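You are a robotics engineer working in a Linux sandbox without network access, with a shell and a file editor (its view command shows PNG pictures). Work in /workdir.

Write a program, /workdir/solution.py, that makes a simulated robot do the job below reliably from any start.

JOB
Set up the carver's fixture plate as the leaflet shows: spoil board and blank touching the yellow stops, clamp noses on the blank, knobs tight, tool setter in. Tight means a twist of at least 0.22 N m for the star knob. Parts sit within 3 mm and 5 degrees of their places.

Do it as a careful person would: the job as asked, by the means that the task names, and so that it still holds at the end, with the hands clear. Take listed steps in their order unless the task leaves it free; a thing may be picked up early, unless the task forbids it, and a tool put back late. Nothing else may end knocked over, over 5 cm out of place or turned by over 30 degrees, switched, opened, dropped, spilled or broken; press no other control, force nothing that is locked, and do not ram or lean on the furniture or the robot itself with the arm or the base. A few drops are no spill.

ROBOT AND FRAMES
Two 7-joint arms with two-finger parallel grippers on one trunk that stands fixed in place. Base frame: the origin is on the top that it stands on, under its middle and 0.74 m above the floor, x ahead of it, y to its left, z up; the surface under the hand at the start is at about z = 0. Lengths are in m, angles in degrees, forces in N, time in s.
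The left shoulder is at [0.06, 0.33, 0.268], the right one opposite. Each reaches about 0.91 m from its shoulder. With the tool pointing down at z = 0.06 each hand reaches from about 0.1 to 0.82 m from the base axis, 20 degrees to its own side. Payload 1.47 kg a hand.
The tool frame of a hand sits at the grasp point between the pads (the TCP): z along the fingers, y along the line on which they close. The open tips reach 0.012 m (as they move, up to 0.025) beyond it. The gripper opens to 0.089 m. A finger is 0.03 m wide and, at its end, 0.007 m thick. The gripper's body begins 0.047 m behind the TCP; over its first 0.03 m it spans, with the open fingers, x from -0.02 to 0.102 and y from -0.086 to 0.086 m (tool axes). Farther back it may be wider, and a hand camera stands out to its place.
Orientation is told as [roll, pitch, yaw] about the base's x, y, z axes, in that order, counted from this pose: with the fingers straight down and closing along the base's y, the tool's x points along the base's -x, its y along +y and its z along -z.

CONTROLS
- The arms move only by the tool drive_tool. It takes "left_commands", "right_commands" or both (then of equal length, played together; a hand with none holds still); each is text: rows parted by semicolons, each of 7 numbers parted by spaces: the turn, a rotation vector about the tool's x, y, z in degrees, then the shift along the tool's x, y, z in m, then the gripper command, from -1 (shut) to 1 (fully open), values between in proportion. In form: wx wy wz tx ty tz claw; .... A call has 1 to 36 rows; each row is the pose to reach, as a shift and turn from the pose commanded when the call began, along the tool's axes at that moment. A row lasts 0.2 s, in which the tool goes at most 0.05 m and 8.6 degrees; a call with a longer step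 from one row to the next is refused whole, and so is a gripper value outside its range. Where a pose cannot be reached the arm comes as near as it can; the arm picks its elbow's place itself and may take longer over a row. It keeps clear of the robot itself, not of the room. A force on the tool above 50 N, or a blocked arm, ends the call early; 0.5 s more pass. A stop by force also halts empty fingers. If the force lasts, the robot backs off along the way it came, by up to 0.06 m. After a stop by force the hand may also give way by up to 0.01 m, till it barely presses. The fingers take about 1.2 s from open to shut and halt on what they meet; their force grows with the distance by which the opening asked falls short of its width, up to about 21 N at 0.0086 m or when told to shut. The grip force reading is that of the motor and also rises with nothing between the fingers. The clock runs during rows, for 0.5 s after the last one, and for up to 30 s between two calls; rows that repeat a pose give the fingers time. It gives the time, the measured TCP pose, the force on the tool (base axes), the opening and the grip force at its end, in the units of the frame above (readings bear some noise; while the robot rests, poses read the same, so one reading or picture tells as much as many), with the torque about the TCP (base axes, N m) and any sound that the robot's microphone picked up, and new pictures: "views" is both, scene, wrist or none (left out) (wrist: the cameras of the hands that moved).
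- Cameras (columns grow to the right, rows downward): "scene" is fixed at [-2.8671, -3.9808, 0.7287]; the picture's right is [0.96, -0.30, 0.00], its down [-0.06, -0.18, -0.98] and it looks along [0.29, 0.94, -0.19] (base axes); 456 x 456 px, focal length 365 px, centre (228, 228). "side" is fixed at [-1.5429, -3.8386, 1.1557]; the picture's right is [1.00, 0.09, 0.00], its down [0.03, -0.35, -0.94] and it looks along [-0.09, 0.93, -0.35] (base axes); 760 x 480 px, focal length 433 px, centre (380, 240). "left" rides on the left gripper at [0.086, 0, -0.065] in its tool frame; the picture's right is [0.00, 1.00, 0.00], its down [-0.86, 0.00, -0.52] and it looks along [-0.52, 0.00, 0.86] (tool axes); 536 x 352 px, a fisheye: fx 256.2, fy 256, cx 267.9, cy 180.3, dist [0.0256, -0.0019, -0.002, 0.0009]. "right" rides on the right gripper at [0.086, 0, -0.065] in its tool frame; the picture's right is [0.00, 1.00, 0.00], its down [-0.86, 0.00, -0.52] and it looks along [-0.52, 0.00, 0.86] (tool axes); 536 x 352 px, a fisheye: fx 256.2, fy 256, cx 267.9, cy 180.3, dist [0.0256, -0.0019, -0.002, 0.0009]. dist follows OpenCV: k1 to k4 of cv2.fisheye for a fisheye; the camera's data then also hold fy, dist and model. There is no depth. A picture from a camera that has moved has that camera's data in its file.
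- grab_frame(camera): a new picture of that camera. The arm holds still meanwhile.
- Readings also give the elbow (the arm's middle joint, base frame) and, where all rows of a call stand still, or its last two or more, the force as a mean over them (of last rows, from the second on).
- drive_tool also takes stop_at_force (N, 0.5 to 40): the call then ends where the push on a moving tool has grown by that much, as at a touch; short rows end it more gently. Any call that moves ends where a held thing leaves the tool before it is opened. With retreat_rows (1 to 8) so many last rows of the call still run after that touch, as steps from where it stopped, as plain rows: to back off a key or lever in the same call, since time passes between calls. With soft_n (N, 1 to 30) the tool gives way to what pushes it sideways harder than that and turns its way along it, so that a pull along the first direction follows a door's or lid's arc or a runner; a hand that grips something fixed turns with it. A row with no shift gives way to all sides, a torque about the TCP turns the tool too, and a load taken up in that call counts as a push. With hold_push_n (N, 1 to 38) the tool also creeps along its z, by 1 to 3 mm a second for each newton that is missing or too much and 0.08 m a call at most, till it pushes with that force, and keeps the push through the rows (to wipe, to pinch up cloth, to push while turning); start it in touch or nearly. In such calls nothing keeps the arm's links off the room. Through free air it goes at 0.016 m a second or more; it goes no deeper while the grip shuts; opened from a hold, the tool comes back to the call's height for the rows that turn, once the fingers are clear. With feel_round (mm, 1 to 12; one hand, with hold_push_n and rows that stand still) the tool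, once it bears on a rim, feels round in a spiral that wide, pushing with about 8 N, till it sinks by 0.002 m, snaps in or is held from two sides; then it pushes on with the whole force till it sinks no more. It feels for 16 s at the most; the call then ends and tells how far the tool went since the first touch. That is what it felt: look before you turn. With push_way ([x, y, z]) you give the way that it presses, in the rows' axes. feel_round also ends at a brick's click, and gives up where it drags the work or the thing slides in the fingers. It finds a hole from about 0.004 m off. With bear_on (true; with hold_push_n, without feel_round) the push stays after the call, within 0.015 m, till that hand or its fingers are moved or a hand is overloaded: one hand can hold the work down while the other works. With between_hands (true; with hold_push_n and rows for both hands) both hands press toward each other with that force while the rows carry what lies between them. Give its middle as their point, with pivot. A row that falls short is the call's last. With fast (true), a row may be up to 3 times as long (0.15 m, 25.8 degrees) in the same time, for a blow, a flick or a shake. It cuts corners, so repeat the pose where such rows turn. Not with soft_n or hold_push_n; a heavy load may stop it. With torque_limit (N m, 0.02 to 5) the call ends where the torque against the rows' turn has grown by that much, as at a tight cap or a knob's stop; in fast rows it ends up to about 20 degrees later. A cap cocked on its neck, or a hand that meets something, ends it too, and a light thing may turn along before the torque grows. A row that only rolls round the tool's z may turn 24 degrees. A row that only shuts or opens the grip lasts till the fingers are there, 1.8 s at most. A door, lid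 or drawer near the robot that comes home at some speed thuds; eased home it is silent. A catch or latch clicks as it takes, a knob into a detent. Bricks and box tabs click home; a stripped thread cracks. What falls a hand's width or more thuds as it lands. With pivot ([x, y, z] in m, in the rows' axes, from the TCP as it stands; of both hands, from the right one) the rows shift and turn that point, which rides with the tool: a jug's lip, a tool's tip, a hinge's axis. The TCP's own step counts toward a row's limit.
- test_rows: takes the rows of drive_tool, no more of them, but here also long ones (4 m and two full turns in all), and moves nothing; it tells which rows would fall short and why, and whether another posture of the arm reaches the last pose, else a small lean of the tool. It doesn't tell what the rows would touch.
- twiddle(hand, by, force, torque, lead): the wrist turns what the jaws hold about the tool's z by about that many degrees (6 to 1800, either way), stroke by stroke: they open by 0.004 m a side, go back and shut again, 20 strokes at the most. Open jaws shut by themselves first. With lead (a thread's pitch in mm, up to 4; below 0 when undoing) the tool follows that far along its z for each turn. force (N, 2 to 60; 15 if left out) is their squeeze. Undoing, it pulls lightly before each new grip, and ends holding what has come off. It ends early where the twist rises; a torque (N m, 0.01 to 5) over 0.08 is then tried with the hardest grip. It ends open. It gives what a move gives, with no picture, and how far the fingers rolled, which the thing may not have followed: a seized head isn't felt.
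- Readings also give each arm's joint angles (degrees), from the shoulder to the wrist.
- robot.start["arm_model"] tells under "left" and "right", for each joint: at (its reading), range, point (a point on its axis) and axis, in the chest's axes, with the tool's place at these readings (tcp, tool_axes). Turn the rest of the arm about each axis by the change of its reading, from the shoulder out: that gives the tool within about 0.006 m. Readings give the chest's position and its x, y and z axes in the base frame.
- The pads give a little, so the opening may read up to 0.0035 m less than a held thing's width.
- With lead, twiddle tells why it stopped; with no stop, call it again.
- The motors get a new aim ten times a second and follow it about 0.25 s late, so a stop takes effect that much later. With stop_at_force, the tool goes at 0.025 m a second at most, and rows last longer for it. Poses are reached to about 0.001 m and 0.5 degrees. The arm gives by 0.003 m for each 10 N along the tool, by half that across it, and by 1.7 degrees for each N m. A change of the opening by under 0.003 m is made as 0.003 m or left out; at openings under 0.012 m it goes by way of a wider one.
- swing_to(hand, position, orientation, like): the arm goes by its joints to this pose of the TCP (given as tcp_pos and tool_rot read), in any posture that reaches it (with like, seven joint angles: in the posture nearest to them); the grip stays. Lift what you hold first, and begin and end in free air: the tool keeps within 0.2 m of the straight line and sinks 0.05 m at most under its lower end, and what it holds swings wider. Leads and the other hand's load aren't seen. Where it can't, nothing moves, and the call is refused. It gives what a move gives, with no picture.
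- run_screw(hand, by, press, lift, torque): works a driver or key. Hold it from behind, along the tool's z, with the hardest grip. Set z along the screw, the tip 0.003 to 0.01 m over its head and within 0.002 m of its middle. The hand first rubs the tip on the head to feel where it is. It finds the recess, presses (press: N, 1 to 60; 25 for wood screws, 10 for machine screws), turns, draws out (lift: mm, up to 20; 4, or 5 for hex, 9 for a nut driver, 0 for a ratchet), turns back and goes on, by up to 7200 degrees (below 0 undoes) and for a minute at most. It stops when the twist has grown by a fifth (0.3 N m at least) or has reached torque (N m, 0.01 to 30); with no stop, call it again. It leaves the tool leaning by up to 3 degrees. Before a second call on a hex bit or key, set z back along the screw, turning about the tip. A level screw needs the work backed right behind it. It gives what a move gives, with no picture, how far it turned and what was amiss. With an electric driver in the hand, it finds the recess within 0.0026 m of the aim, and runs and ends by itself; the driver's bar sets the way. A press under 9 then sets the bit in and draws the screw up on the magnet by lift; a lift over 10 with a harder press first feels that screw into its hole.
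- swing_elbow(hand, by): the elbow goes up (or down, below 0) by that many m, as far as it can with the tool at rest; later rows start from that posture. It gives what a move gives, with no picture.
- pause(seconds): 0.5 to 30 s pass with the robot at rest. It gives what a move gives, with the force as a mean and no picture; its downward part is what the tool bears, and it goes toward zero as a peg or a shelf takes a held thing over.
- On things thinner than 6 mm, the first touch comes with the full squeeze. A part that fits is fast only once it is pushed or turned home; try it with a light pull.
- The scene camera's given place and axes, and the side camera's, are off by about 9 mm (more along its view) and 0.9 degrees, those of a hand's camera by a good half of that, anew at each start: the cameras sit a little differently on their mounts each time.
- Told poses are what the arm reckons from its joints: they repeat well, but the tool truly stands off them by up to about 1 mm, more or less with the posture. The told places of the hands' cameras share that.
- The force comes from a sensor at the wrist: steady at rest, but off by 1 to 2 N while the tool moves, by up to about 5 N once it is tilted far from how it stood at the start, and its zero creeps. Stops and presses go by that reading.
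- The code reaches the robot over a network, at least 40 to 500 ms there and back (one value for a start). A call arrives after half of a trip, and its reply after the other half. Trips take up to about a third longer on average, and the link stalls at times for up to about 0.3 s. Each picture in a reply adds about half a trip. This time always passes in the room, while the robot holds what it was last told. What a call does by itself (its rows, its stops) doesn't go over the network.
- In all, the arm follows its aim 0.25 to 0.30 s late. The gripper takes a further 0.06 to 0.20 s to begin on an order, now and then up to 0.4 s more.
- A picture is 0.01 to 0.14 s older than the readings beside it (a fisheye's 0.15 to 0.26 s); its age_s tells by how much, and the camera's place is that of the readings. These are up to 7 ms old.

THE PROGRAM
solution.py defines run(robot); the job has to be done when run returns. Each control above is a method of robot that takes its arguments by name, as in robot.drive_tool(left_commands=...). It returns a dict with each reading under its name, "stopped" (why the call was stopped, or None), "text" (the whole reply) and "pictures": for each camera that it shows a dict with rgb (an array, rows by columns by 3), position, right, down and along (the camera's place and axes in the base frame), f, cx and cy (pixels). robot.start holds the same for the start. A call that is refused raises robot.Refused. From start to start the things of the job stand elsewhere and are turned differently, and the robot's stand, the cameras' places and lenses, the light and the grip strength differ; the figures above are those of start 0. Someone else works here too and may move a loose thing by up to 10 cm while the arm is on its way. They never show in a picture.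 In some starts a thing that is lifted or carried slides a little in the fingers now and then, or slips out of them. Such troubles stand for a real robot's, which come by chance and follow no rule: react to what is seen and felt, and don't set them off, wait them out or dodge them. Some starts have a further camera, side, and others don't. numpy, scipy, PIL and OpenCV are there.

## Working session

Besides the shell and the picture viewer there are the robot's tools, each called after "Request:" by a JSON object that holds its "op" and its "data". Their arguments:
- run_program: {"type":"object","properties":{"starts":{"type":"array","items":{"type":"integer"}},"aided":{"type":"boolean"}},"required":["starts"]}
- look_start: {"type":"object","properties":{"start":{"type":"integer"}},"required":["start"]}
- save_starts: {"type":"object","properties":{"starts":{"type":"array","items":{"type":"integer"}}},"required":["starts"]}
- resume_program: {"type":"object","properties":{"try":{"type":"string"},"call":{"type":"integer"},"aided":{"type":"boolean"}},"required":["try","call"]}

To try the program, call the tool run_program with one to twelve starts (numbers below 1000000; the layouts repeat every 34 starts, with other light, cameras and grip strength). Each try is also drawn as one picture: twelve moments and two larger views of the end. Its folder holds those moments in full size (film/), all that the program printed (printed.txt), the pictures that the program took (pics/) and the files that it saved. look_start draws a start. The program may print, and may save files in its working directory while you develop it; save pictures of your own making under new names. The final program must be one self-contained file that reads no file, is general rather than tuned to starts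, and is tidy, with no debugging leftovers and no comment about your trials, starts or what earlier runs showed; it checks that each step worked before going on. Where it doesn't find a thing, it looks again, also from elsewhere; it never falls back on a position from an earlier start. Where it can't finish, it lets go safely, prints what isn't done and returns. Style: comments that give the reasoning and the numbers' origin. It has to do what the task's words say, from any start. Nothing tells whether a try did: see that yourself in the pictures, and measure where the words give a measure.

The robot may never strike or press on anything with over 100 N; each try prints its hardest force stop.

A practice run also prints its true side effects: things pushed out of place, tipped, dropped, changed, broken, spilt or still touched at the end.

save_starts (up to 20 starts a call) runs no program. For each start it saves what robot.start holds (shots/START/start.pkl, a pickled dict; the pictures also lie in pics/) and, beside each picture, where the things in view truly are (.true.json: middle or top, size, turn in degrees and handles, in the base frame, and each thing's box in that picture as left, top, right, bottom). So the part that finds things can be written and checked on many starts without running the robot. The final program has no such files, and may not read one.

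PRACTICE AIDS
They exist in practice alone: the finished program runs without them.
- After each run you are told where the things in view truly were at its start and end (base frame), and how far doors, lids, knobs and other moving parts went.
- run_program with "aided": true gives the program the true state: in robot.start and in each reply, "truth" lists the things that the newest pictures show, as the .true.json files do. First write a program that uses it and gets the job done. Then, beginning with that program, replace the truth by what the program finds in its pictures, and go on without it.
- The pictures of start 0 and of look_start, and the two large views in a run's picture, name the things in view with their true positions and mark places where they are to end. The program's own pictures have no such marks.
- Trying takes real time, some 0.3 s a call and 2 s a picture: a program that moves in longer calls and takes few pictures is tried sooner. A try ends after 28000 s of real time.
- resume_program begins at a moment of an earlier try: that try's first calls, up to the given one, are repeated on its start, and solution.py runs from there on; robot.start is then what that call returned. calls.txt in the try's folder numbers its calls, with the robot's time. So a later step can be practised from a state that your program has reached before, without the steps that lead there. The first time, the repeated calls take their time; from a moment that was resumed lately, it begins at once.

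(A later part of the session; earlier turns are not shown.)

```bash
cd /workdir && cat src/c_motion.py
```

```text
# --------------------------------------------------------------------------------------- moving

# Apart from the leaflet, the highest thing is a knob set on its stud's tip, at 0.086 m.
CLUTTER = 0.09
HOVER = CLUTTER + 0.015
# Air to leave round the arm's links, which settle up to 0.01 m off the planned posture, and round
# the hand and the robot's own parts, whose places are known better. On its way it takes more.
AIR, CLOSE_AIR, WAY_AIR = 0.016, 0.006, 0.028
# Joint travel left unused: elbow and wrist never pass through straight, where the arm's way is
# hard to foresee, and near the last joint's limit drive_tool would swing the elbow out instead.
JOINT_RESERVE = np.radians([(8, 8), (8, 8), (8, 8), (35, 6), (6, 6), (103, 35), (22, 22)])
# An idle arm waits folded high over its own shoulder, where the other can pass under it.
REST = np.radians([0, -30, 0, 70, 0, 125, 0])
# A joint's weight in the length of a way: the first ones move the most.
JOINT_WEIGHTS = np.array([1, 1, 0.8, 0.8, 0.5, 0.5, 0.3])
# The right arm's links as balls, sized from the other hand's pictures; the left is its mirror image.
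# Each is (joint that carries it, x, y, z from the shoulder with all joints at zero, radius).
LINK_BALLS = np.array([
    (0, 0, 0, 0, 0.066), (1, 0, 0.073, 0, 0.062), (1, 0, 0.073, 0.06, 0.06), (1, 0, 0.071, 0.113, 0.06),
    (1, 0, 0, 0.13, 0.057), (2, 0, 0, 0.19, 0.056), (2, 0.005, 0.012, 0.255, 0.057), (2, 0.052, 0.035, 0.293, 0.057),
    (3, 0.052, -0.02, 0.293, 0.056), (3, 0.052, -0.075, 0.293, 0.059), (3, 0.014, -0.075, 0.335, 0.058),
    (3, -0.025, -0.063, 0.375, 0.058), (3, -0.025, 0, 0.385, 0.056), (3, -0.025, 0, 0.44, 0.056),
    (4, -0.025, 0, 0.49, 0.055), (4, -0.025, -0.035, 0.54, 0.048), (4, -0.025, -0.054, 0.59, 0.047),
    (4, -0.025, -0.048, 0.637, 0.052), (5, -0.025, 0.016, 0.636, 0.054), (5, -0.065, 0, 0.636, 0.052),
    (6, -0.101, 0, 0.64, 0.056), (6, -0.101, 0, 0.707, 0.052)])


def hand_balls(opening):
    """The gripper and its camera as (x, y, z, radius) in the tool frame."""
    w, tip = opening / 2, tip_reach(opening)
    pairs = [(0, w + 0.005, tip - 0.014, 0.019), (0, w + 0.012, tip - 0.046, 0.022),
             (0, min(w + 0.022, 0.06), tip - 0.08, 0.03), (0.003, 0.028, -0.075, 0.037), (0, 0.022, -0.122, 0.045)]
    single = [(-0.04, 0, -0.1, 0.03), (0.058, 0, -0.107, 0.026), (0.092, 0, -0.081, 0.029)]
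    return np.array(pairs + [(x, -y, z, r) for x, y, z, r in pairs] + single)


def ball_gap(points, balls):
    """How far each point lies outside the nearest of some balls."""
    return (cdist(points.reshape(-1, 3), balls[:, :3]) - balls[:, 3]).min(1).reshape(points.shape[:-1])


def apply_each(poses, points):
    return (poses[..., :3, :3] @ points[..., None])[..., 0] + poses[..., :3, 3]


def carry(tools, points):
    """Points of the tool frame in the base frame, for each of many tool poses."""
    return points @ tools[:, :3, :3].transpose(0, 2, 1) + tools[:, None, :3, 3]


class Room:
    """What the arms keep clear of. The bench stands in a corner, with walls left and ahead.

    Until they are seen, the walls count as close and the leaflet as standing anywhere.
    """

    def __init__(self):
        self.left, self.front = 0.48, 0.66
        self.leaflet = None

    @property
    def floor(self):
        return LEAFLET_BODY[:, 2].max() + 0.01 if self.leaflet is None else CLUTTER

    def gap(self, points):
        # The bench is 1.2 m wide; on the next one, nothing tall stands within 0.22 m of it.
        gaps = [self.left - points[..., 1], self.front - points[..., 0], points[..., 1] - self.left + 1.42]
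        if self.leaflet is not None:
            local = apply(inv(self.leaflet), points)
            gaps.append((local @ LEAFLET_FACES[:, :3].T + LEAFLET_FACES[:, 3]).max(-1))
        return np.min(gaps, 0)


class Chain:
    """An arm's kinematics, for many postures (radians) at once."""

    def __init__(self, start, side):
        model = start["arm_model"][side]
        chest = pose(Rotation.from_matrix(np.transpose(start["chest axes"])).as_matrix(), start["chest position"])
        self.told = np.radians(model["at"])
        self.limits = np.radians(model["range"]) + JOINT_RESERVE * (1, -1)
        self.points = apply(chest, model["point"])
        self.axes = unit(np.array(model["axis"]) @ chest[:3, :3].T)
        self.tool = chest @ pose(Rotation.from_matrix(np.transpose(model["tool_axes"])).as_matrix(), model["tcp"])
        self.shoulder = self.points[0]
        self.column = COLUMN + (*self.shoulder[:2], 0, 0)
        self.handed = np.sign(self.axes[0, 2])
        self.carriers = LINK_BALLS[:, 0].astype(int)
        upright = self.shoulder + LINK_BALLS[:, 1:4] * (1, self.handed, 1)
        self.middles = apply_each(inv(self.moves(np.zeros((1, 7)))[0, self.carriers]), upright)

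    def moves(self, q):
        """How each link has moved from the posture for which the model was told."""
        K = np.cross(np.eye(3), self.axes[:, None])
        change = (q - self.told)[..., None, None]
        moves = np.tile(np.eye(4), (len(q), 7, 1, 1))
        moves[..., :3, :3] += np.sin(change) * K + (1 - np.cos(change)) * (K @ K)
        moves[..., :3, 3] = self.points - apply_each(moves, self.points)
        for joint in range(1, 7):
            moves[:, joint] = moves[:, joint - 1] @ moves[:, joint]
        return moves

    def forward(self, q):
        """The tool poses, and a point on and the direction of each joint's axis."""
        moves = self.moves(q)
        points = apply_each(moves, self.points)
        return moves[:, 6] @ self.tool, points, apply_each(moves, self.points + self.axes) - points

    def solve(self, targets, q):
        """The postures nearest to q that reach the targets, as drive_tool picks them, and which do."""
        q, todo = q.copy(), np.arange(len(q))
        for _ in range(25):
            tools, points, axes = self.forward(q[todo])
            turns = Rotation.from_matrix(targets[todo, :3, :3] @ tools[:, :3, :3].transpose(0, 2, 1)).as_rotvec()
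            error = np.hstack([targets[todo, :3, 3] - tools[:, :3, 3], 0.3 * turns])
            J = np.concatenate([np.cross(axes, tools[:, None, :3, 3] - points), 0.3 * axes], 2)
            step = (J @ np.linalg.solve(J.transpose(0, 2, 1) @ J + 2e-4 * np.eye(6), error[..., None]))[..., 0]
            q[todo] += step / np.maximum(1, abs(step).max(1, keepdims=True) / 0.35)
            todo = todo[abs(error).max(1) > 2e-4]
            if not len(todo):
                break
        return q, ~np.isin(np.arange(len(q)), todo)

    def postures(self, targets):
        """All postures for each target, with the number of the target that each one reaches.

        With the last joint given, the wrist's place is known; that fixes the elbow's bend, and the
        rest follows in closed form, twice for the wrist and twice again for the shoulder.
        """
        def about(axis, angles):
            return Rotation.from_rotvec(np.outer(angles, axis)).as_matrix()

        def seen_from(R, v):
            return (v[..., None, :] @ R)[:, 0]

        (tool,), (points,), _ = self.forward(np.zeros((1, 7)))
        upper, fore, hand = np.diff([points[1], points[3], points[5], tool[:3, 3]], axis=0)
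        choices = itertools.product(range(len(targets)), np.linspace(*self.limits[6], 42)[1:-1], (1, -1))
        which, q7, branch = np.array(list(choices)).T
        which, twist = which.astype(int), self.handed * Z
        R6 = targets[which, :3, :3] @ tool[:3, :3].T @ about(twist, -q7)
        wrist = targets[which, :3, 3] - R6 @ hand - self.shoulder
        bend = ((wrist ** 2).sum(1) - upper @ upper - fore @ fore) / (2 * norm(upper) * norm(fore))
        q4 = np.radians(angle(upper, fore)) + np.arccos(np.clip(bend, -1, 1))
        in4, in6 = seen_from(about(Y, q4), upper) + fore, seen_from(R6, wrist)
        lean = in4[:, 2] / np.hypot(in6[:, 0], in6[:, 2])
        q6 = np.arctan2(-in6[:, 0], in6[:, 2]) + branch * np.arccos(np.clip(lean, -1, 1))
        R5 = R6 @ about(Y, -q6)
        in5 = seen_from(R5, wrist) * np.sign(in4[:, :1])
        q5 = self.handed * np.arctan2(-in5[:, 1], in5[:, 0])
        R3 = R5 @ about(twist, -q5) @ about(Y, -q4)
        q1, q3 = self.handed * np.arctan2([R3[:, 1, 2], R3[:, 2, 1]], [R3[:, 0, 2], -R3[:, 2, 0]])
        q = np.c_[q1, np.arccos(np.clip(R3[:, 2, 2], -1, 1)), q3, q4, q5, q6, q7]
        q = np.vstack([q, q * (1, -1, 1, 1, 1, 1, 1) + (np.pi, 0, np.pi, 0, 0, 0, 0)])
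        q = (q + np.pi) % (2 * np.pi) - np.pi
        keep = np.tile((abs(bend) < 1) & (abs(lean) < 1), 2) & self.allows(q)
        return q[keep], np.tile(which, 2)[keep]

    def allows(self, q):
        return ((q > self.limits[:, 0]) & (q < self.limits[:, 1])).all(1)

    def balls(self, q, hand):
        """The tool poses, and the middles and radii of the links' balls followed by the hand's."""
        moves = self.moves(q)
        tools = moves[:, 6] @ self.tool
        middles = np.concatenate([apply_each(moves[:, self.carriers], self.middles), carry(tools, hand[:, :3])], 1)
        return tools, middles, np.r_[LINK_BALLS[:, 4], hand[:, 3]]


class Arm:
    """One arm with its hand and camera. load: the held part's corners in the tool frame."""

    def __init__(self, robot, side, room):
        self.robot, self.side, self.room = robot, side, room
        self.chain = Chain(robot.start, side)
        self.other = None
        self.mount, self.plate = CAMERA_MOUNT, None
        self.tint = bench_tint(np.asarray(robot.start["pictures"][side]["rgb"]))
        self.aim, self.load = FULL_OPENING, NO_LOAD
        self.dice = np.random.default_rng(0)
        self.read(robot.start)

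    def read(self, reply):
        rotation = Rotation.from_euler("xyz", reply[self.side + "_tool_rot"], degrees=True).as_matrix()
        self.T = pose(rotation, reply[self.side + "_tcp_pos"]) @ TOOL_DOWN
        self.q = np.radians(reply[self.side + "_joint angles"])
        self.opening = reply[self.side + "_opening"]
        self.force = np.array(reply[self.side + "_force"])
        self.reply = reply

    def call(self, control, **arguments):
        """Use one of the robot's controls; tells why it was stopped, if it was."""
        try:
            self.read(getattr(self.robot, control)(**arguments))
        except self.robot.Refused as refusal:
            raise Trouble(f"{control} was refused: {refusal}") from None
        return self.reply["stopped"]

    def drive(self, poses, views="none", **options):
        """Go through poses, one a row.

        Rows count from the measured pose, so the servo's steady error cancels out.
        """
        for first in range(0, len(poses), 36):
            rows = []
            for T in poses[first:first + 36]:
                step = inv(self.T) @ T
                rows.append([*Rotation.from_matrix(step[:3, :3]).as_rotvec(degrees=True), *step[:3, 3],
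                             2 * self.aim / FULL_OPENING - 1])
            text = "; ".join(" ".join(f"{value:.5f}" for value in row) for row in rows)
            stopped = self.call("drive_tool", **{self.side + "_commands": text}, views=views, **options)
            if stopped:
                return stopped
        return None

    def move(self, target, step=0.04, start=None, **options):
        """Go straight to a pose; start: where the line begins, if the tool stands a little off it."""
        return self.drive(line(self.T if start is None else start, target, step), **options)

    def set_opening(self, opening):
        self.aim = float(np.clip(opening, 0, FULL_OPENING))
        self.drive([self.T] * 2)

    def picture(self):
        """Two still rows first, because a picture is up to 0.26 s older than the readings."""
        self.drive([self.T] * 2, views="wrist")
        if self.side not in self.reply["pictures"]:
            self.call("grab_frame", camera=self.side)
        return self.view()

    def view(self):
        view = View(self.reply["pictures"][self.side], self.side, self.T, self.mount, self.tint)
        view.clear &= ~view.cover([apply(self.T, box(*size)) for size in hand_boxes(self.opening)[:9]], 2)
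        return view

    def clearance(self, q, opening, load, other_q, aloft=True):
        """The least air round the arm in each posture; aloft: also under the hand and its load."""
        hand = hand_balls(opening)
        if len(load):
            # Five balls along the load's longest extent.
            middle = load.mean(0)
            along = np.linalg.svd(load - middle, full_matrices=False)[2][0]
            reach = (load - middle) @ along
            girth = norm(load - middle - np.outer(reach, along), axis=1).max()
            spots = middle + np.outer(np.linspace(-1, 1, 5) * max(abs(reach).max() - girth / 2, 0), along)
            hand = np.vstack([hand, np.c_[spots, np.full(5, girth)]])
        tools, middles, radii = self.chain.balls(q, hand)
        _, theirs, their_radii = self.other.chain.balls(other_q[None], hand_balls(FULL_OPENING))
        robot = np.vstack([MAST, self.other.chain.column, np.c_[theirs[0], their_radii]])
        # Links can meet only if three or more joints lie between them.
        carriers = np.r_[self.chain.carriers, np.full(len(hand), 7)]
        near, far = np.nonzero(carriers[:, None] + 3 <= carriers)
        apart = [ball_gap(middles, robot) - radii,
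                 (ball_gap(middles, self.chain.column) - radii)[:, carriers > 2],
                 norm(middles[:, near] - middles[:, far], axis=2) - radii[near] - radii[far]]
        shell = carry(tools, np.vstack([hand_shell(round(opening, 2)), load]))
        gaps = [gap + AIR - CLOSE_AIR for gap in (*apart, self.room.gap(shell))]
        gaps += [(self.room.gap(middles) - radii)[:, (carriers > 0) & (carriers < 7)],
                 (middles[..., 2] - radii - self.room.floor + WAY_AIR)[:, (carriers > 1) & (carriers < 6)]]
        if aloft:
            gaps.append(shell[..., 2] - self.room.floor + WAY_AIR)
        return np.min([gap.reshape(len(q), -1).min(1) for gap in gaps], 0)

    def reach(self, tools, opening, load=NO_LOAD):
        """For each tool pose, the best posture to come straight down on it from, and its cost.

        The cost is infinite where there is none. The other arm is taken to be at rest.
        """
        tools = np.array(tools)
        best, costs = np.zeros((len(tools), 7)), np.full(len(tools), np.inf)
        lifts = np.maximum(HOVER - carry(tools, np.vstack([hand_corners(opening), load]))[..., 2].min(1), 0)
        q, which = self.chain.postures(tools)
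        # Prefer a plain posture near the present one, not stretched, with the last joint well in range.
        cost = (0.12 * norm((q - self.q) * JOINT_WEIGHTS, axis=1) + 0.25 * abs(q[:, 2]) + 0.25 * abs(q[:, 4])
                + 0.4 * ramp(abs(q[:, 6]), 2.0, 2.7) + 0.5 * ramp(q[:, 3], 0.9, 0.5))
        # Each target's postures are tried from the cheapest on, four at a time.
        order = np.lexsort((cost, which))
        rank = np.arange(len(q)) - np.searchsorted(which[order], which[order])
        for batch in range(12):
            trying = order[(rank // 4 == batch) & (cost[order] < costs[which[order]])]
            posture, air = q[trying], np.full(len(trying), np.inf)
            for share in (0, 0.5, 1):
                if len(trying):
                    raised = tools[which[trying]]
                    raised[:, 2, 3] += share * lifts[which[trying]]
                    posture, reached = self.chain.solve(raised, posture)
                    air = np.minimum(air, self.clearance(posture, opening, load, REST, aloft=share == 1))
                    keep = reached & self.chain.allows(posture) & (air > AIR)
                    trying, posture, air = trying[keep], posture[keep], air[keep]
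            for n, above, total in zip(which[trying], posture, cost[trying] + 0.6 * ramp(air, WAY_AIR, AIR)):
                if total < costs[n]:
                    best[n], costs[n] = above, total
        return best, costs

    def route(self, goal):
        """Postures that lead to the goal by straight joint moves, from a lazily checked road map."""
        def air(q):
            return self.clearance(q, self.opening, self.load, self.other.q)

        def tilt(q):
            return np.degrees(np.arccos(np.clip(-self.chain.forward(q)[0][:, 2, 2], -1, 1)))

        def free(q):
            """Near the ends, which may be tight, less air has to do."""
            needed = (at_ends - 0.003 + 0.025 * cdist(q * JOINT_WEIGHTS, nodes[:2] * JOINT_WEIGHTS)).min(1)
            return (air(q) > np.minimum(needed, WAY_AIR)) & (tilt(q) < most_tilt)

        nodes, verdicts = np.array([self.q, goal]), {}
        # swing_to keeps to the posture asked for only while the tool points more or less down.
        at_ends, most_tilt = air(nodes), max(45, tilt(nodes).max() + 5)
        for spread in (None, 0, 0.25, 0.5, 0.9):
            if spread is not None:
                q = np.linspace(self.q, goal, 7).repeat(8, 0) + self.dice.normal(0, spread, (56, 7))
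                raised = self.chain.forward(q)[0]
                raised[:, 2, 3] += np.tile(np.linspace(0.02, 0.23, 8), 7)
                raised[:, :3, :3] = Rotation.from_rotvec(np.cross(Z, raised[:, :3, 2])).as_matrix() @ raised[:, :3, :3]
                q = self.chain.solve(raised, q)[0]
                nodes = np.vstack([nodes, q[self.chain.allows(q) & free(q)]])
            # Every further leg costs a halt; a length of zero means that there is no leg.
            lengths = cdist(nodes * JOINT_WEIGHTS, nodes * JOINT_WEIGHTS) + 0.3
            for _ in range(120):
                for leg in [leg for leg, fine in verdicts.items() if not fine]:
                    lengths[leg] = 0
                before = dijkstra(lengths, indices=0, return_predecessors=True)[1]
                way = [1]
                while way[0] > 0:
                    way.insert(0, before[way[0]])
                if way[0] < 0:
                    break
                for a, b in zip(way, way[1:]):
                    if (a, b) not in verdicts:
                        steps = 3 + int(norm((nodes[a] - nodes[b]) * JOINT_WEIGHTS) / 0.04)
                        verdicts[a, b] = free(np.linspace(nodes[a], nodes[b], steps)).all()
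                if all(verdicts[leg] for leg in zip(way, way[1:])):
                    return nodes[way[1:]]
        raise Trouble(f"the {self.side} arm finds no free way")

    def rise(self):
        """Go straight up until the hand and its load are above everything on the bench."""
        short = HOVER - apply(self.T, np.vstack([hand_corners(self.opening), self.load]))[:, 2].min()
        return self.move(shift(short * Z) @ self.T, 0.025) if short > 0.005 else None

    def swing(self, q):
        """swing_to moves all joints evenly unless the tool strays 0.2 m or sinks 0.05 m; then halve."""
        tools = self.chain.forward(np.linspace(self.q, q, 15))[0]
        path = tools[:, :3, 3]
        if norm(path - np.linspace(path[0], path[-1], 15), axis=1).max() > 0.15 or path[:, 2].min() < path[[0, -1], 2].min() - 0.035:
            return self.swing((self.q + q) / 2) or self.swing(q)
        angles = Rotation.from_matrix((tools[-1] @ TOOL_DOWN)[:3, :3]).as_euler("xyz", degrees=True)
        try:
            return self.call("swing_to", hand=self.side, position=path[-1].tolist(), orientation=angles.tolist(),
                             like=np.degrees(q).tolist())
        except Trouble:
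            # drive_tool can follow the same way, if the postures that it will pick are free too.
            rows = [T for a, b in zip(tools, tools[1:]) for T in line(a, b, 0.03)]
            postures = np.vstack(list(itertools.accumulate(rows, lambda q, T: self.chain.solve(T[None], q)[0], initial=self.q[None])))
            air = self.clearance(postures, self.opening, self.load, self.other.q)
            if air.min() < min(air[0] - 0.003, AIR) or not self.chain.allows(postures[-1:]):
                raise
            return self.drive(rows)

    def travel(self, goal):
        """Go to a posture above the bench's clutter."""
        stopped = self.rise()
        if not stopped and abs(goal - self.q).max() > 0.01:
            for q in self.route(goal):
                stopped = stopped or self.swing(q)
        if stopped:
            raise Trouble(f"the {self.side} arm was stopped on its way: {stopped}")

    def retire(self):
        if abs(self.q - REST).max() > 0.15:
            self.travel(REST)


def line(start, end, step):
    """Poses from start to end, at most step and 7 degrees apart."""
    count = int(max(norm(end[:3, 3] - start[:3, 3]) / step, np.degrees(norm(rotation_between(start, end))) / 7)) + 1
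    return [blend(start, end, (n + 1) / count) for n in range(count)]


class Relief:
    """The heights of things on the bench on a 1 mm grid, widened by each of several margins."""
    CORNER = np.array([-0.15, -0.85])
    MARGINS = (1, 2, 3, 5, 8, 12)

    def __init__(self, bodies):
        # Heights are stored in half millimetres.
        self.height = np.zeros((1700, 1000), np.uint8)
        for corners in sorted(bodies, key=lambda corners: corners[:, 2].max()):
            rim = cv2.convexHull(np.round((corners[:, :2] - self.CORNER) * 8000).astype(np.int32))
            cv2.fillConvexPoly(self.height, rim, min(round(corners[:, 2].max() * 2000), 255), shift=3)
        self.widened = np.stack([cv2.dilate(self.height, disc(margin)) for margin in self.MARGINS], 2)

    def cells(self, points):
        cells = np.clip(np.round((points[..., :2] - self.CORNER) * 1000).astype(int), 0, (999, 1699))
        return cells[..., 1], cells[..., 0]

    def margin(self, points):
        """The widest margin (m) with which points can come straight down to where they are."""
        points = points[points[:, 2] < CLUTTER + 0.005]
        fits = (self.widened[self.cells(points)] / 2000 + 0.0008 < points[:, 2:]).all(0)
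        return max(np.compress(fits, self.MARGINS), default=0) / 1000
```

```bash
cd /workdir && cat src/d_bench.py src/e_plans.py
```

```text
# ---------------------------------------------------------------------------- knowing the bench

# Beyond this range a pixel is wider than 1.8 mm, too coarse for a stop's outline.
SIGHT = 0.46
# How far a fitted part may seem off its place (see RESTING), and what shows of it once fitted.
SEATED = np.array([0.0002, 0.0002, 0.0001, 0.002, 0.002, 0.003])
PROUD = {STOP: STOP.looking(STOP.pieces[1:]), POST: POST.looking(POST.pieces[1:]),
         SETTER: SETTER.looking([lathe((0.016, POCKET_DEPTH), (0.016, 0.027))]),
         BLANK: BLANK.looking([slab(0.18, 0.056, STACK) - SPOIL.height * Z])}
BALL = lathe(*((np.cos(a), np.sin(a)) for a in np.radians([-75, -45, -15, 15, 45, 75]))) * 1.1


class Bench:
    """What is known of the things on the bench, and the looking that keeps it up to date."""

    def __init__(self, robot):
        self.room = Room()
        self.arms = left, right = [Arm(robot, side, self.room) for side in ("left", "right")]
        left.other, right.other = right, left
        self.uprights = np.vstack([MAST, left.chain.column, right.chain.column])
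        self.arm = left
        self.plate = None
        self.parts = []
        self.overviews = []

    def loose(self, shape):
        return [part for part in self.parts if part.shape is shape and part.place is None and part.held is None]

    def movable(self):
        return [part for shape in SHAPES if shape is not BLOCK for part in self.loose(shape)]

    def lying_on(self, part):
        """The loose parts that rest on a part or hang over it."""
        outline = np.vstack(part.bodies)
        return [other for other in self.movable() if other.middle[2] > part.middle[2] + 0.002
                and beyond(outline, apply(other.T, other.shape.skin)).min() < 0.001]

    def missing(self, shape):
        return shape.count - sum(part.shape is shape for part in self.parts)

    def set_plate(self, plate):
        self.plate = plate
        for part in self.parts:
            if part.place is not None:
                part.T = plate @ part.place

    def on_plate(self, point):
        return (abs(apply(inv(self.plate), point)[:2]) < PLATE_BODY[:, :2].max(0)).all()

    def relief(self, without=None):
        bodies = [apply(self.plate, body) for body in (PLATE_BODY, *STUD_BODIES)]
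        return Relief(bodies + [body for part in self.parts if part is not without for body in part.bodies])

    def send(self, arm, q, opening=None):
        """Bring an arm to a posture; only one arm is ever out over the bench."""
        arm.other.retire()
        self.arm = arm
        if arm.plate is not None:
            self.set_plate(arm.plate)
        if opening is not None and opening < arm.aim:
            arm.set_opening(opening)
        arm.travel(q)
        if opening is not None and opening > arm.aim:
            arm.set_opening(opening)

    def look(self):
        """A picture from where the working hand is, with all that hides the bench marked."""
        view = self.arm.picture()
        view.clear &= ~view.cover([BALL * ball[3] + ball[:3] for ball in self.uprights])
        if self.room.leaflet is not None and self.arm.plate is not None:
            self.paint(view)
        return view

    def look_at(self, point, distance, arms=None, unlike=()):
        """Aim a camera at a point, from another side than those of the views in unlike."""
        tools, costs = [], []
        for yaw, pitch, further in itertools.product(range(0, 360, 30), (0, 20), (0, 0.05)):
            tool = tool_pose((0, 0, 0), yaw, pitch)
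            camera = tool @ CAMERA_MOUNT
            tool[:3, 3] = point - camera[:3, 3] - (distance + further) * camera[:3, 2]
            ray = point - np.outer(np.linspace(0.05, distance, 8), camera[:3, 2])
            tools.append(tool)
            costs.append(15 * further + 2 * (min(self.room.gap(ray).min(), ball_gap(ray, self.uprights).min()) < 0.02)
                         + sum(3 * ramp(angle(camera[:2, 2], view.T[:2, 2]), 100, 20) for view in unlike))
        options = []
        for arm in arms or self.arms:
            postures, reach = arm.reach(tools, arm.opening, arm.load)
            options += [(cost + 0.6 * (arm is not self.arm), arm, q) for cost, q in zip(reach + costs, postures)]
        cost, arm, q = min(options, key=lambda option: option[0])
        if np.isinf(cost):
            raise Trouble("no camera can be aimed there")
        self.send(arm, q)
        return self.look()

    def measure_room(self):
        """Walls stand where the bench's colour ends; the leaflet stands behind the plate."""
        origin = np.array([0.3, 0, 0]) if self.plate is None else self.plate[:3, 3] * (1, 1, 0)
        left = bench_edge(self.overviews, origin, Y, np.linspace(-0.15, 0.3, 40))
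        front = bench_edge(self.overviews, origin, X, np.r_[np.linspace(-0.5, -0.3, 20), np.linspace(0.3, 0.5, 20)])
        if left is not None:
            self.room.left = origin[1] + left - 0.005
        if front is not None:
            self.room.front = origin[0] + front - 0.005
        if self.plate is not None:
            self.room.leaflet = find_leaflet(self.overviews, self.plate)

    def get_bearings(self):
        """Find the walls, the plate and the leaflet, and calibrate both hand cameras on the plate."""
        self.overviews = [arm.view() for arm in self.arms]
        self.measure_room()
        self.plate = find_plate(self.overviews)
        for y in (0.1, -0.1, 0.3, -0.3, 0.0):
            if self.plate is None:
                self.overviews.append(self.look_at(np.array([0.3, y, 0]), 0.45, unlike=self.overviews[-1:]))
                self.plate = find_plate(self.overviews[-1:])
        if self.plate is None:
            raise Trouble("the fixture plate is nowhere to be seen")
        self.measure_room()
        for arm in self.arms[::-1]:
            self.calibrate_camera(arm)
        self.measure_room()

    def calibrate_camera(self, arm):
        """Only the last joint turns between the views, so the arm's own error stays the same."""
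        for height in (0.14, 0.17, 0.2):
            tools = [tool_pose(apply(self.plate, [-0.01, 0, height]), yaw) for yaw in range(0, 360, 45)]
            postures, costs = arm.reach(tools, FULL_OPENING)
            views = []
            for roll in np.radians([-135, -45, 45, 135]) if np.isfinite(costs.min()) else ():
                self.send(arm, np.r_[postures[costs.argmin(), :6], roll])
                views.append(self.look())
            mount, plate, error = calibrate(views, self.plate)
            if error < 0.6:
                for view in self.overviews + views:
                    if view.side == arm.side:
                        view.set_mount(mount)
                arm.mount, arm.plate = mount, plate
                self.set_plate(plate)
                self.overviews += views
                return
        raise Trouble(f"the {arm.side} camera cannot make out the plate's rings")

    def annotate(self, view):
        """Mark the leaflet, what lies off the bench, and the plate with its painted rings."""
        view.clear &= ~view.cover([apply(self.room.leaflet, LEAFLET_BODY)], 2)
        x, y, _ = view.ground(np.dstack(np.indices(view.a.shape)[::-1]), 0).transpose(2, 0, 1)
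        # The plate stands in the middle of the bench's width, and the robot at its near edge.
        view.clear &= (x > -0.07) & (x < self.room.front) & (abs(y - self.plate[1, 3]) < self.room.left - self.plate[1, 3])
        self.paint(view)

    def paint(self, view):
        view.on_bench &= ~view.cover([apply(self.plate, PLATE_BODY)], 3)
        for shape in (STOP, POST, SETTER):
            rings = [apply(self.plate, lathe((radius + 0.001, 0)) + (*xy, 0)) for xy, radius, colour in RINGS if colour is shape]
            view.painted[shape] = view.cover(rings, 2)

    def levels(self, view, uv, shape):
        """The heights of the flat tops on which a part seen at a pixel may rest."""
        tops = [apply(self.plate, PLATE_BODY)]
        tops += [np.vstack(part.bodies) for part in self.parts if part.place is not None
                 or (part.shape in WOODS and shape not in WOODS and part.held is None)]
        levels = []
        for corners in sorted(tops, key=lambda corners: -corners[:, 2].max()):
            level = corners[:, 2].max()
            outside = beyond(corners, view.ground(uv, level + 0.01))
            if outside < min(shape.radius / 2, 0.02):
                levels.append(level)
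            if outside < -0.008:
                return levels
        return levels + [0]

    def sightings(self, view, colour, settled):
        """The parts of one colour that a view shows, apart from the settled ones."""
        left_over = (view.mask(colour[0]) > 0.5) & view.usable(colour[0])
        left_over &= ~view.cover([body for part in settled for body in part.bodies], 4)
        left_over = cv2.morphologyEx(left_over.astype(np.uint8), cv2.MORPH_OPEN, disc(1)) > 0
        found, patches = [], blobs(left_over, 25)
        while patches and len(found) < 4:
            patch, middle = patches.pop(0)
            distance = norm(view.ground(middle, 0.015) - view.eye)
            # Seen end on, the slimmest part still fills a sixth of its bounding circle.
            filled = patch.sum() / (np.pi * (view.focal[0] * colour[0].radius / distance) ** 2)
            if distance > SIGHT or not 0.07 < filled < 2.5:
                continue
            shape = view.wood_kind(patch) if colour is WOODS else colour[0]
            guesses = guess_poses(view, shape, patch, self.levels(view, middle, shape))
            if guesses and (part := Part(shape, guesses, [view])).shown_in(view) and part.misfit < 0.7:
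                found.append(part)
                patches += blobs(patch & ~view.cover(part.bodies, 4), 25)
        return found

    def digest(self, view, focus=None):
        """Bring the list of parts up to date with a view; focus is measured afresh in any case."""
        self.annotate(view)
        for colour in COLOURS:
            settled, open_to_change, gone = [], [], []
            for part in (part for part in self.parts if part.shape in colour):
                seen, coloured = view.agreement(part.shape, part.T)
                distance = norm(part.middle - view.eye)
                better = distance < 0.85 * part.range or len(part.views) < 2 or coloured < 0.6
                if part.place is not None or part.held is not None:
                    settled.append(part)
                elif seen > 0.6 and coloured < 0.25 and distance < SIGHT:
                    gone.append(part)
                else:
                    (open_to_change if part is focus or (seen > 0.7 and better) else settled).append(part)
            for new in self.sightings(view, colour, settled):
                # It is a known part if it lies where that one does, or else if that one has vanished.
                same = ([part for part in open_to_change if beyond(np.vstack(part.bodies), new.middle) < 0.012]
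                        or [part for part in gone if part.shape is new.shape])
                if same:
                    old = min(same, key=lambda part: norm(part.middle - new.middle))
                    old.take_in(new)
                    (gone if old in gone else open_to_change).remove(old)
                else:
                    self.parts.append(new)
            self.parts = [part for part in self.parts if part not in gone]
            for shape in colour:
                while self.missing(shape) < 0:
                    self.parts.remove(max(self.loose(shape), key=lambda part: part.misfit + part.range))

    def astray(self, part, view):
        """Whether a view shows a fitted part off its place; None if it shows too little of it.

        A body cannot hide the part if a plane has it on one side, and part and camera on the other.
        """
        clear, own = view.clear, np.vstack([*part.bodies, view.eye])
        others = [body for other in self.parts if other is not part for body in other.bodies]
        others += [apply(self.plate, stud) for stud in STUD_BODIES]
        own = own[own[:, 2] > self.plate[2, 3] - 0.001]
        hiding = [body for body in others if not ((body.min(0) > own.max(0) - 0.001) | (body.max(0) < own.min(0) + 0.001)).any()]
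        view.clear = clear & ~view.cover(hiding, 2)
        shape, verdict = PROUD.get(part.shape, part.shape), None
        seen, coloured = view.agreement(shape, part.T)
        if seen > 0.35 and norm(part.middle - view.eye) < 0.3:
            T, misfit = fit(shape, part.T, [view], searches=(10, 6, 3, 3))
            off, turned = norm((T - part.T)[:2, 3]), np.degrees(norm(rotation_between(T, part.T)))
            # The pose found has to suit the edges clearly better than the right one does.
            gain = fit(shape, part.T, [view], SEATED, searches=(3, 3))[1] - misfit
            verdict = coloured < 0.3 or (gain > 0.12 and (off > 0.0025 or (shape.spin > 90 and turned > 4)))
            dev("   check", part.shape.name, f"seen {seen:.2f} col {coloured:.2f} misfit {misfit:.2f} gain {gain:.2f} off {off * 1000:.1f} turned {turned:.1f}", "ASTRAY" * int(verdict))
        view.clear = clear
        return verdict

    def inspect(self, part):
        """Look at a part from close by and from other sides, until its pose is beyond doubt."""
        taken = part.views[-1:]
        for _ in range(3):
            taken.append(self.look_at(part.middle, 0.2, unlike=taken))
            self.digest(taken[-1], part)
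            if part not in self.parts or part.certain:
                return

    def survey(self, wanted=SHAPES, first=()):
        """Look over the bench, first from afar and then closer from other sides, until all is found."""
        y = self.plate[1, 3]
        spots = [(0.5, y + 0.33), (0.17, y + 0.33), (0.12, y), (0.52, y), (0.5, y - 0.33), (0.17, y - 0.33)]
        if self.arm.side == "right":
            spots.reverse()
        spots = [*first, *spots]
        taken = [[] for _ in spots]
        for distance in (0.33, 0.26, 0.3):
            for spot, views in zip(spots, taken):
                if not any(self.missing(shape) for shape in wanted):
                    return
                try:
                    views.append(self.look_at(np.array([*spot[:2], 0]), distance, unlike=views))
                except Trouble as trouble:
                    print(f"Looking elsewhere: {trouble}.")
                    continue
                self.digest(views[-1])
# -------------------------------------------------------------------------------- planning grasps

# The tool's tilt about its closing axis. Past these limits the camera (below zero) or the
# gripper's back comes within 15 mm of the bench; they differ by 90, enough to stand a pin up.
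TILTS = (-60, -45, -30, -15, 15, 30, 45, 60)
LEAST_TILT, MOST_TILT = -33, 63
PAD = np.array(list(itertools.product(np.linspace(-PAD_HALF_WIDTH, PAD_HALF_WIDTH, 33), [0], np.linspace(-0.036, 0, 37))))

Grasp = collections.namedtuple("Grasp", "tool held width")
Way = collections.namedtuple("Way", "cost arm tool opening posture")


def workable(tool):
    """Whether the fingers close about level and the hand leans no more than it may."""
    tilt = np.degrees(np.arctan2(tool[2, 0], -tool[2, 2]))
    return abs(tool[2, 1]) < 0.43 and LEAST_TILT < tilt < MOST_TILT


def grasps(part, tilts):
    """The ways to pinch a part, tilted from whichever of its own axes points down the most."""
    shape, T = part.shape, part.T
    if shape.spin < 180 and 8 < part.lean < 172:
        T = T @ turn(Z, np.degrees(np.arctan2(T[2, 1], T[2, 0])))
    floor = apply(T, shape.corners)[:, 2].min()
    spins = range(0, 180, shape.spin) if abs(T[2, 2]) > 0.85 else [0]
    for spin, (axis, width, point, depth), sign, tilt in itertools.product(spins, shape.pinches, (1, -1), tilts):
        frame = T @ turn(Z, spin)
        down = min((side * other for other in (X, Y, Z) if other @ axis == 0 for side in (1, -1)),
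                   key=lambda direction: frame[2, :3] @ direction)
        hand = pose(np.c_[np.cross(sign * axis, down), sign * axis, down]) @ turn(Y, tilt)
        # The pads' lowest corner stays 1.5 mm above the floor; the point to hold lies midway across them.
        pad = apply(hand, PAD + tip_reach(width) * Z)
        level = (pad @ down).max() - min(depth, apply(frame, point)[2] - floor - 0.0015)
        spot = pad[abs(pad @ down - level) < 0.001].mean(0) if level < (pad @ down).max() else pad.mean(0)
        hand[:3, 3] = point - spot - (level - spot @ down) * down
        inside = apply(inv(hand), shape.skin)[:, None]
        body = hand_boxes(width)[8:]
        if workable(frame @ hand) and not ((inside > body[:, 0] - 0.005) & (inside < body[:, 1] + 0.005)).all(2).any():
            yield Grasp(frame @ hand, inv(hand), width)


def ways(arms, tools, widths, relief, slacks, load=NO_LOAD):
    """For each tool pose, the ways in which arms can come down on it with the fingers apart.

    The cost rises as the room beside the fingers, or the slack between them and the part, shrinks.
    """
    roomy = {}
    for n, (tool, width) in enumerate(zip(tools, widths)):
        options = []
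        for slack in slacks if workable(tool) else ():
            opening = round(width + 2 * slack, 4)
            margin = relief.margin(apply(tool, hand_skin(width, opening)))
            if margin:
                options.append((0.0015 / margin + 0.002 / slack + 0.012 * angle(tool[:3, 2], -Z), opening))
        if options:
            roomy[n] = min(options)
    found = [[] for _ in tools]
    for arm in arms if roomy else ():
        postures, costs = arm.reach([tools[n] for n in roomy], max(widths) + 0.012, load)
        for (n, (cost, opening)), posture, more in zip(roomy.items(), postures, costs):
            if np.isfinite(more):
                found[n].append(Way(cost + more, arm, tools[n], opening, posture))
    return found


def plan_delivery(arm, shape, grasp, goals, relief, square=False):
    """The best way to set a grasped part down in one of the goal poses, or None.

    square: the tool's axis has to be the part's, as for turning a knob.
    """
    if square and angle(grasp.held[:3, 2], -Z) > 4:
        return None
    tools = [goal @ inv(grasp.held) for goal in goals]
    # A board is nudged home with one finger, which takes the other one further out.
    slack = 0.007 if shape in BOARDS else 0.004
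    found = ways([arm], tools, [grasp.width] * len(tools), relief, [slack], apply(grasp.held, shape.corners))
    return min(itertools.chain(*found), key=lambda way: way.cost, default=None)


def plan_move(bench, part, goals, square=False):
    """The cheapest (way to pick, grasp) from which the part can go to one of the goals, or None."""
    relief = bench.relief(without=part)
    deliveries = {}
    for tilts in ((0,), TILTS):
        options = list(grasps(part, tilts))
        found = ways(bench.arms, [grasp.tool for grasp in options], [grasp.width for grasp in options],
                     relief, (0.008, 0.005, 0.003))
        picks = [(way.cost + 0.25 * (way.arm is not bench.arm), way, grasp) for grasp, some in zip(options, found) for way in some]
        best = (np.inf, None)
        for cost, way, grasp in sorted(picks, key=lambda pick: pick[0]):
            if cost + 0.8 > best[0]:
                break
            # Grasps that differ only by the part's symmetry are delivered alike.
            key = (way.arm, *grasp.held[:3, 2 * (part.shape.spin < 180):].round(4).flat)
            if key not in deliveries:
                deliveries[key] = plan_delivery(way.arm, part.shape, grasp, goals, relief, square)
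            if deliveries[key] is not None and cost + deliveries[key].cost < best[0]:
                best = (cost + deliveries[key].cost, (way, grasp))
        if best[1]:
            return best[1]
    return None


def lay_bys(bench, part, upright):
    """Poses for a part on bare spots of the bench, where a hand can come straight down again."""
    y = bench.plate[1, 3]
    spots = np.array(list(itertools.product(np.arange(0.14, 0.62, 0.02), y + np.arange(-0.44, 0.45, 0.02), [0.03])))
    relief = bench.relief(without=part)
    room = cv2.distanceTransform((relief.height == 0).astype(np.uint8), cv2.DIST_L2, 5)[relief.cells(spots)] / 1000
    room = np.min([room, bench.room.gap(spots) - 0.03, ball_gap(spots, bench.uprights) - 0.03], 0) - part.shape.radius
    handy = np.max([ramp(abs(norm(spots[:, :2] - arm.chain.shoulder[:2], axis=1) - 0.42), 0.2, 0.1) for arm in bench.arms], 0)
    # Not where it lies now, since something made that place awkward.
    away = norm(spots[:, :2] - part.middle[:2], axis=1)
    scores = np.where((room > 0.015) & (handy > 0) & (away > 0.05), np.minimum(room, 0.07) + 0.05 * handy - 0.04 * away, 0)
    turns = [UPRIGHT] if upright else [ON_END] if part.shape is CLAMP else [ON_END, inv(ON_END)]
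    poses = []
    for _ in range(5):
        if scores.max() > 0:
            spot = spots[scores.argmax()]
            scores[norm(spots - spot, axis=1) < 0.12] = 0
            poses += [part.shape.resting(turn(Z, yaw) @ turned, spot, 0) for turned in turns for yaw in range(0, 360, 30)]
    return poses
```

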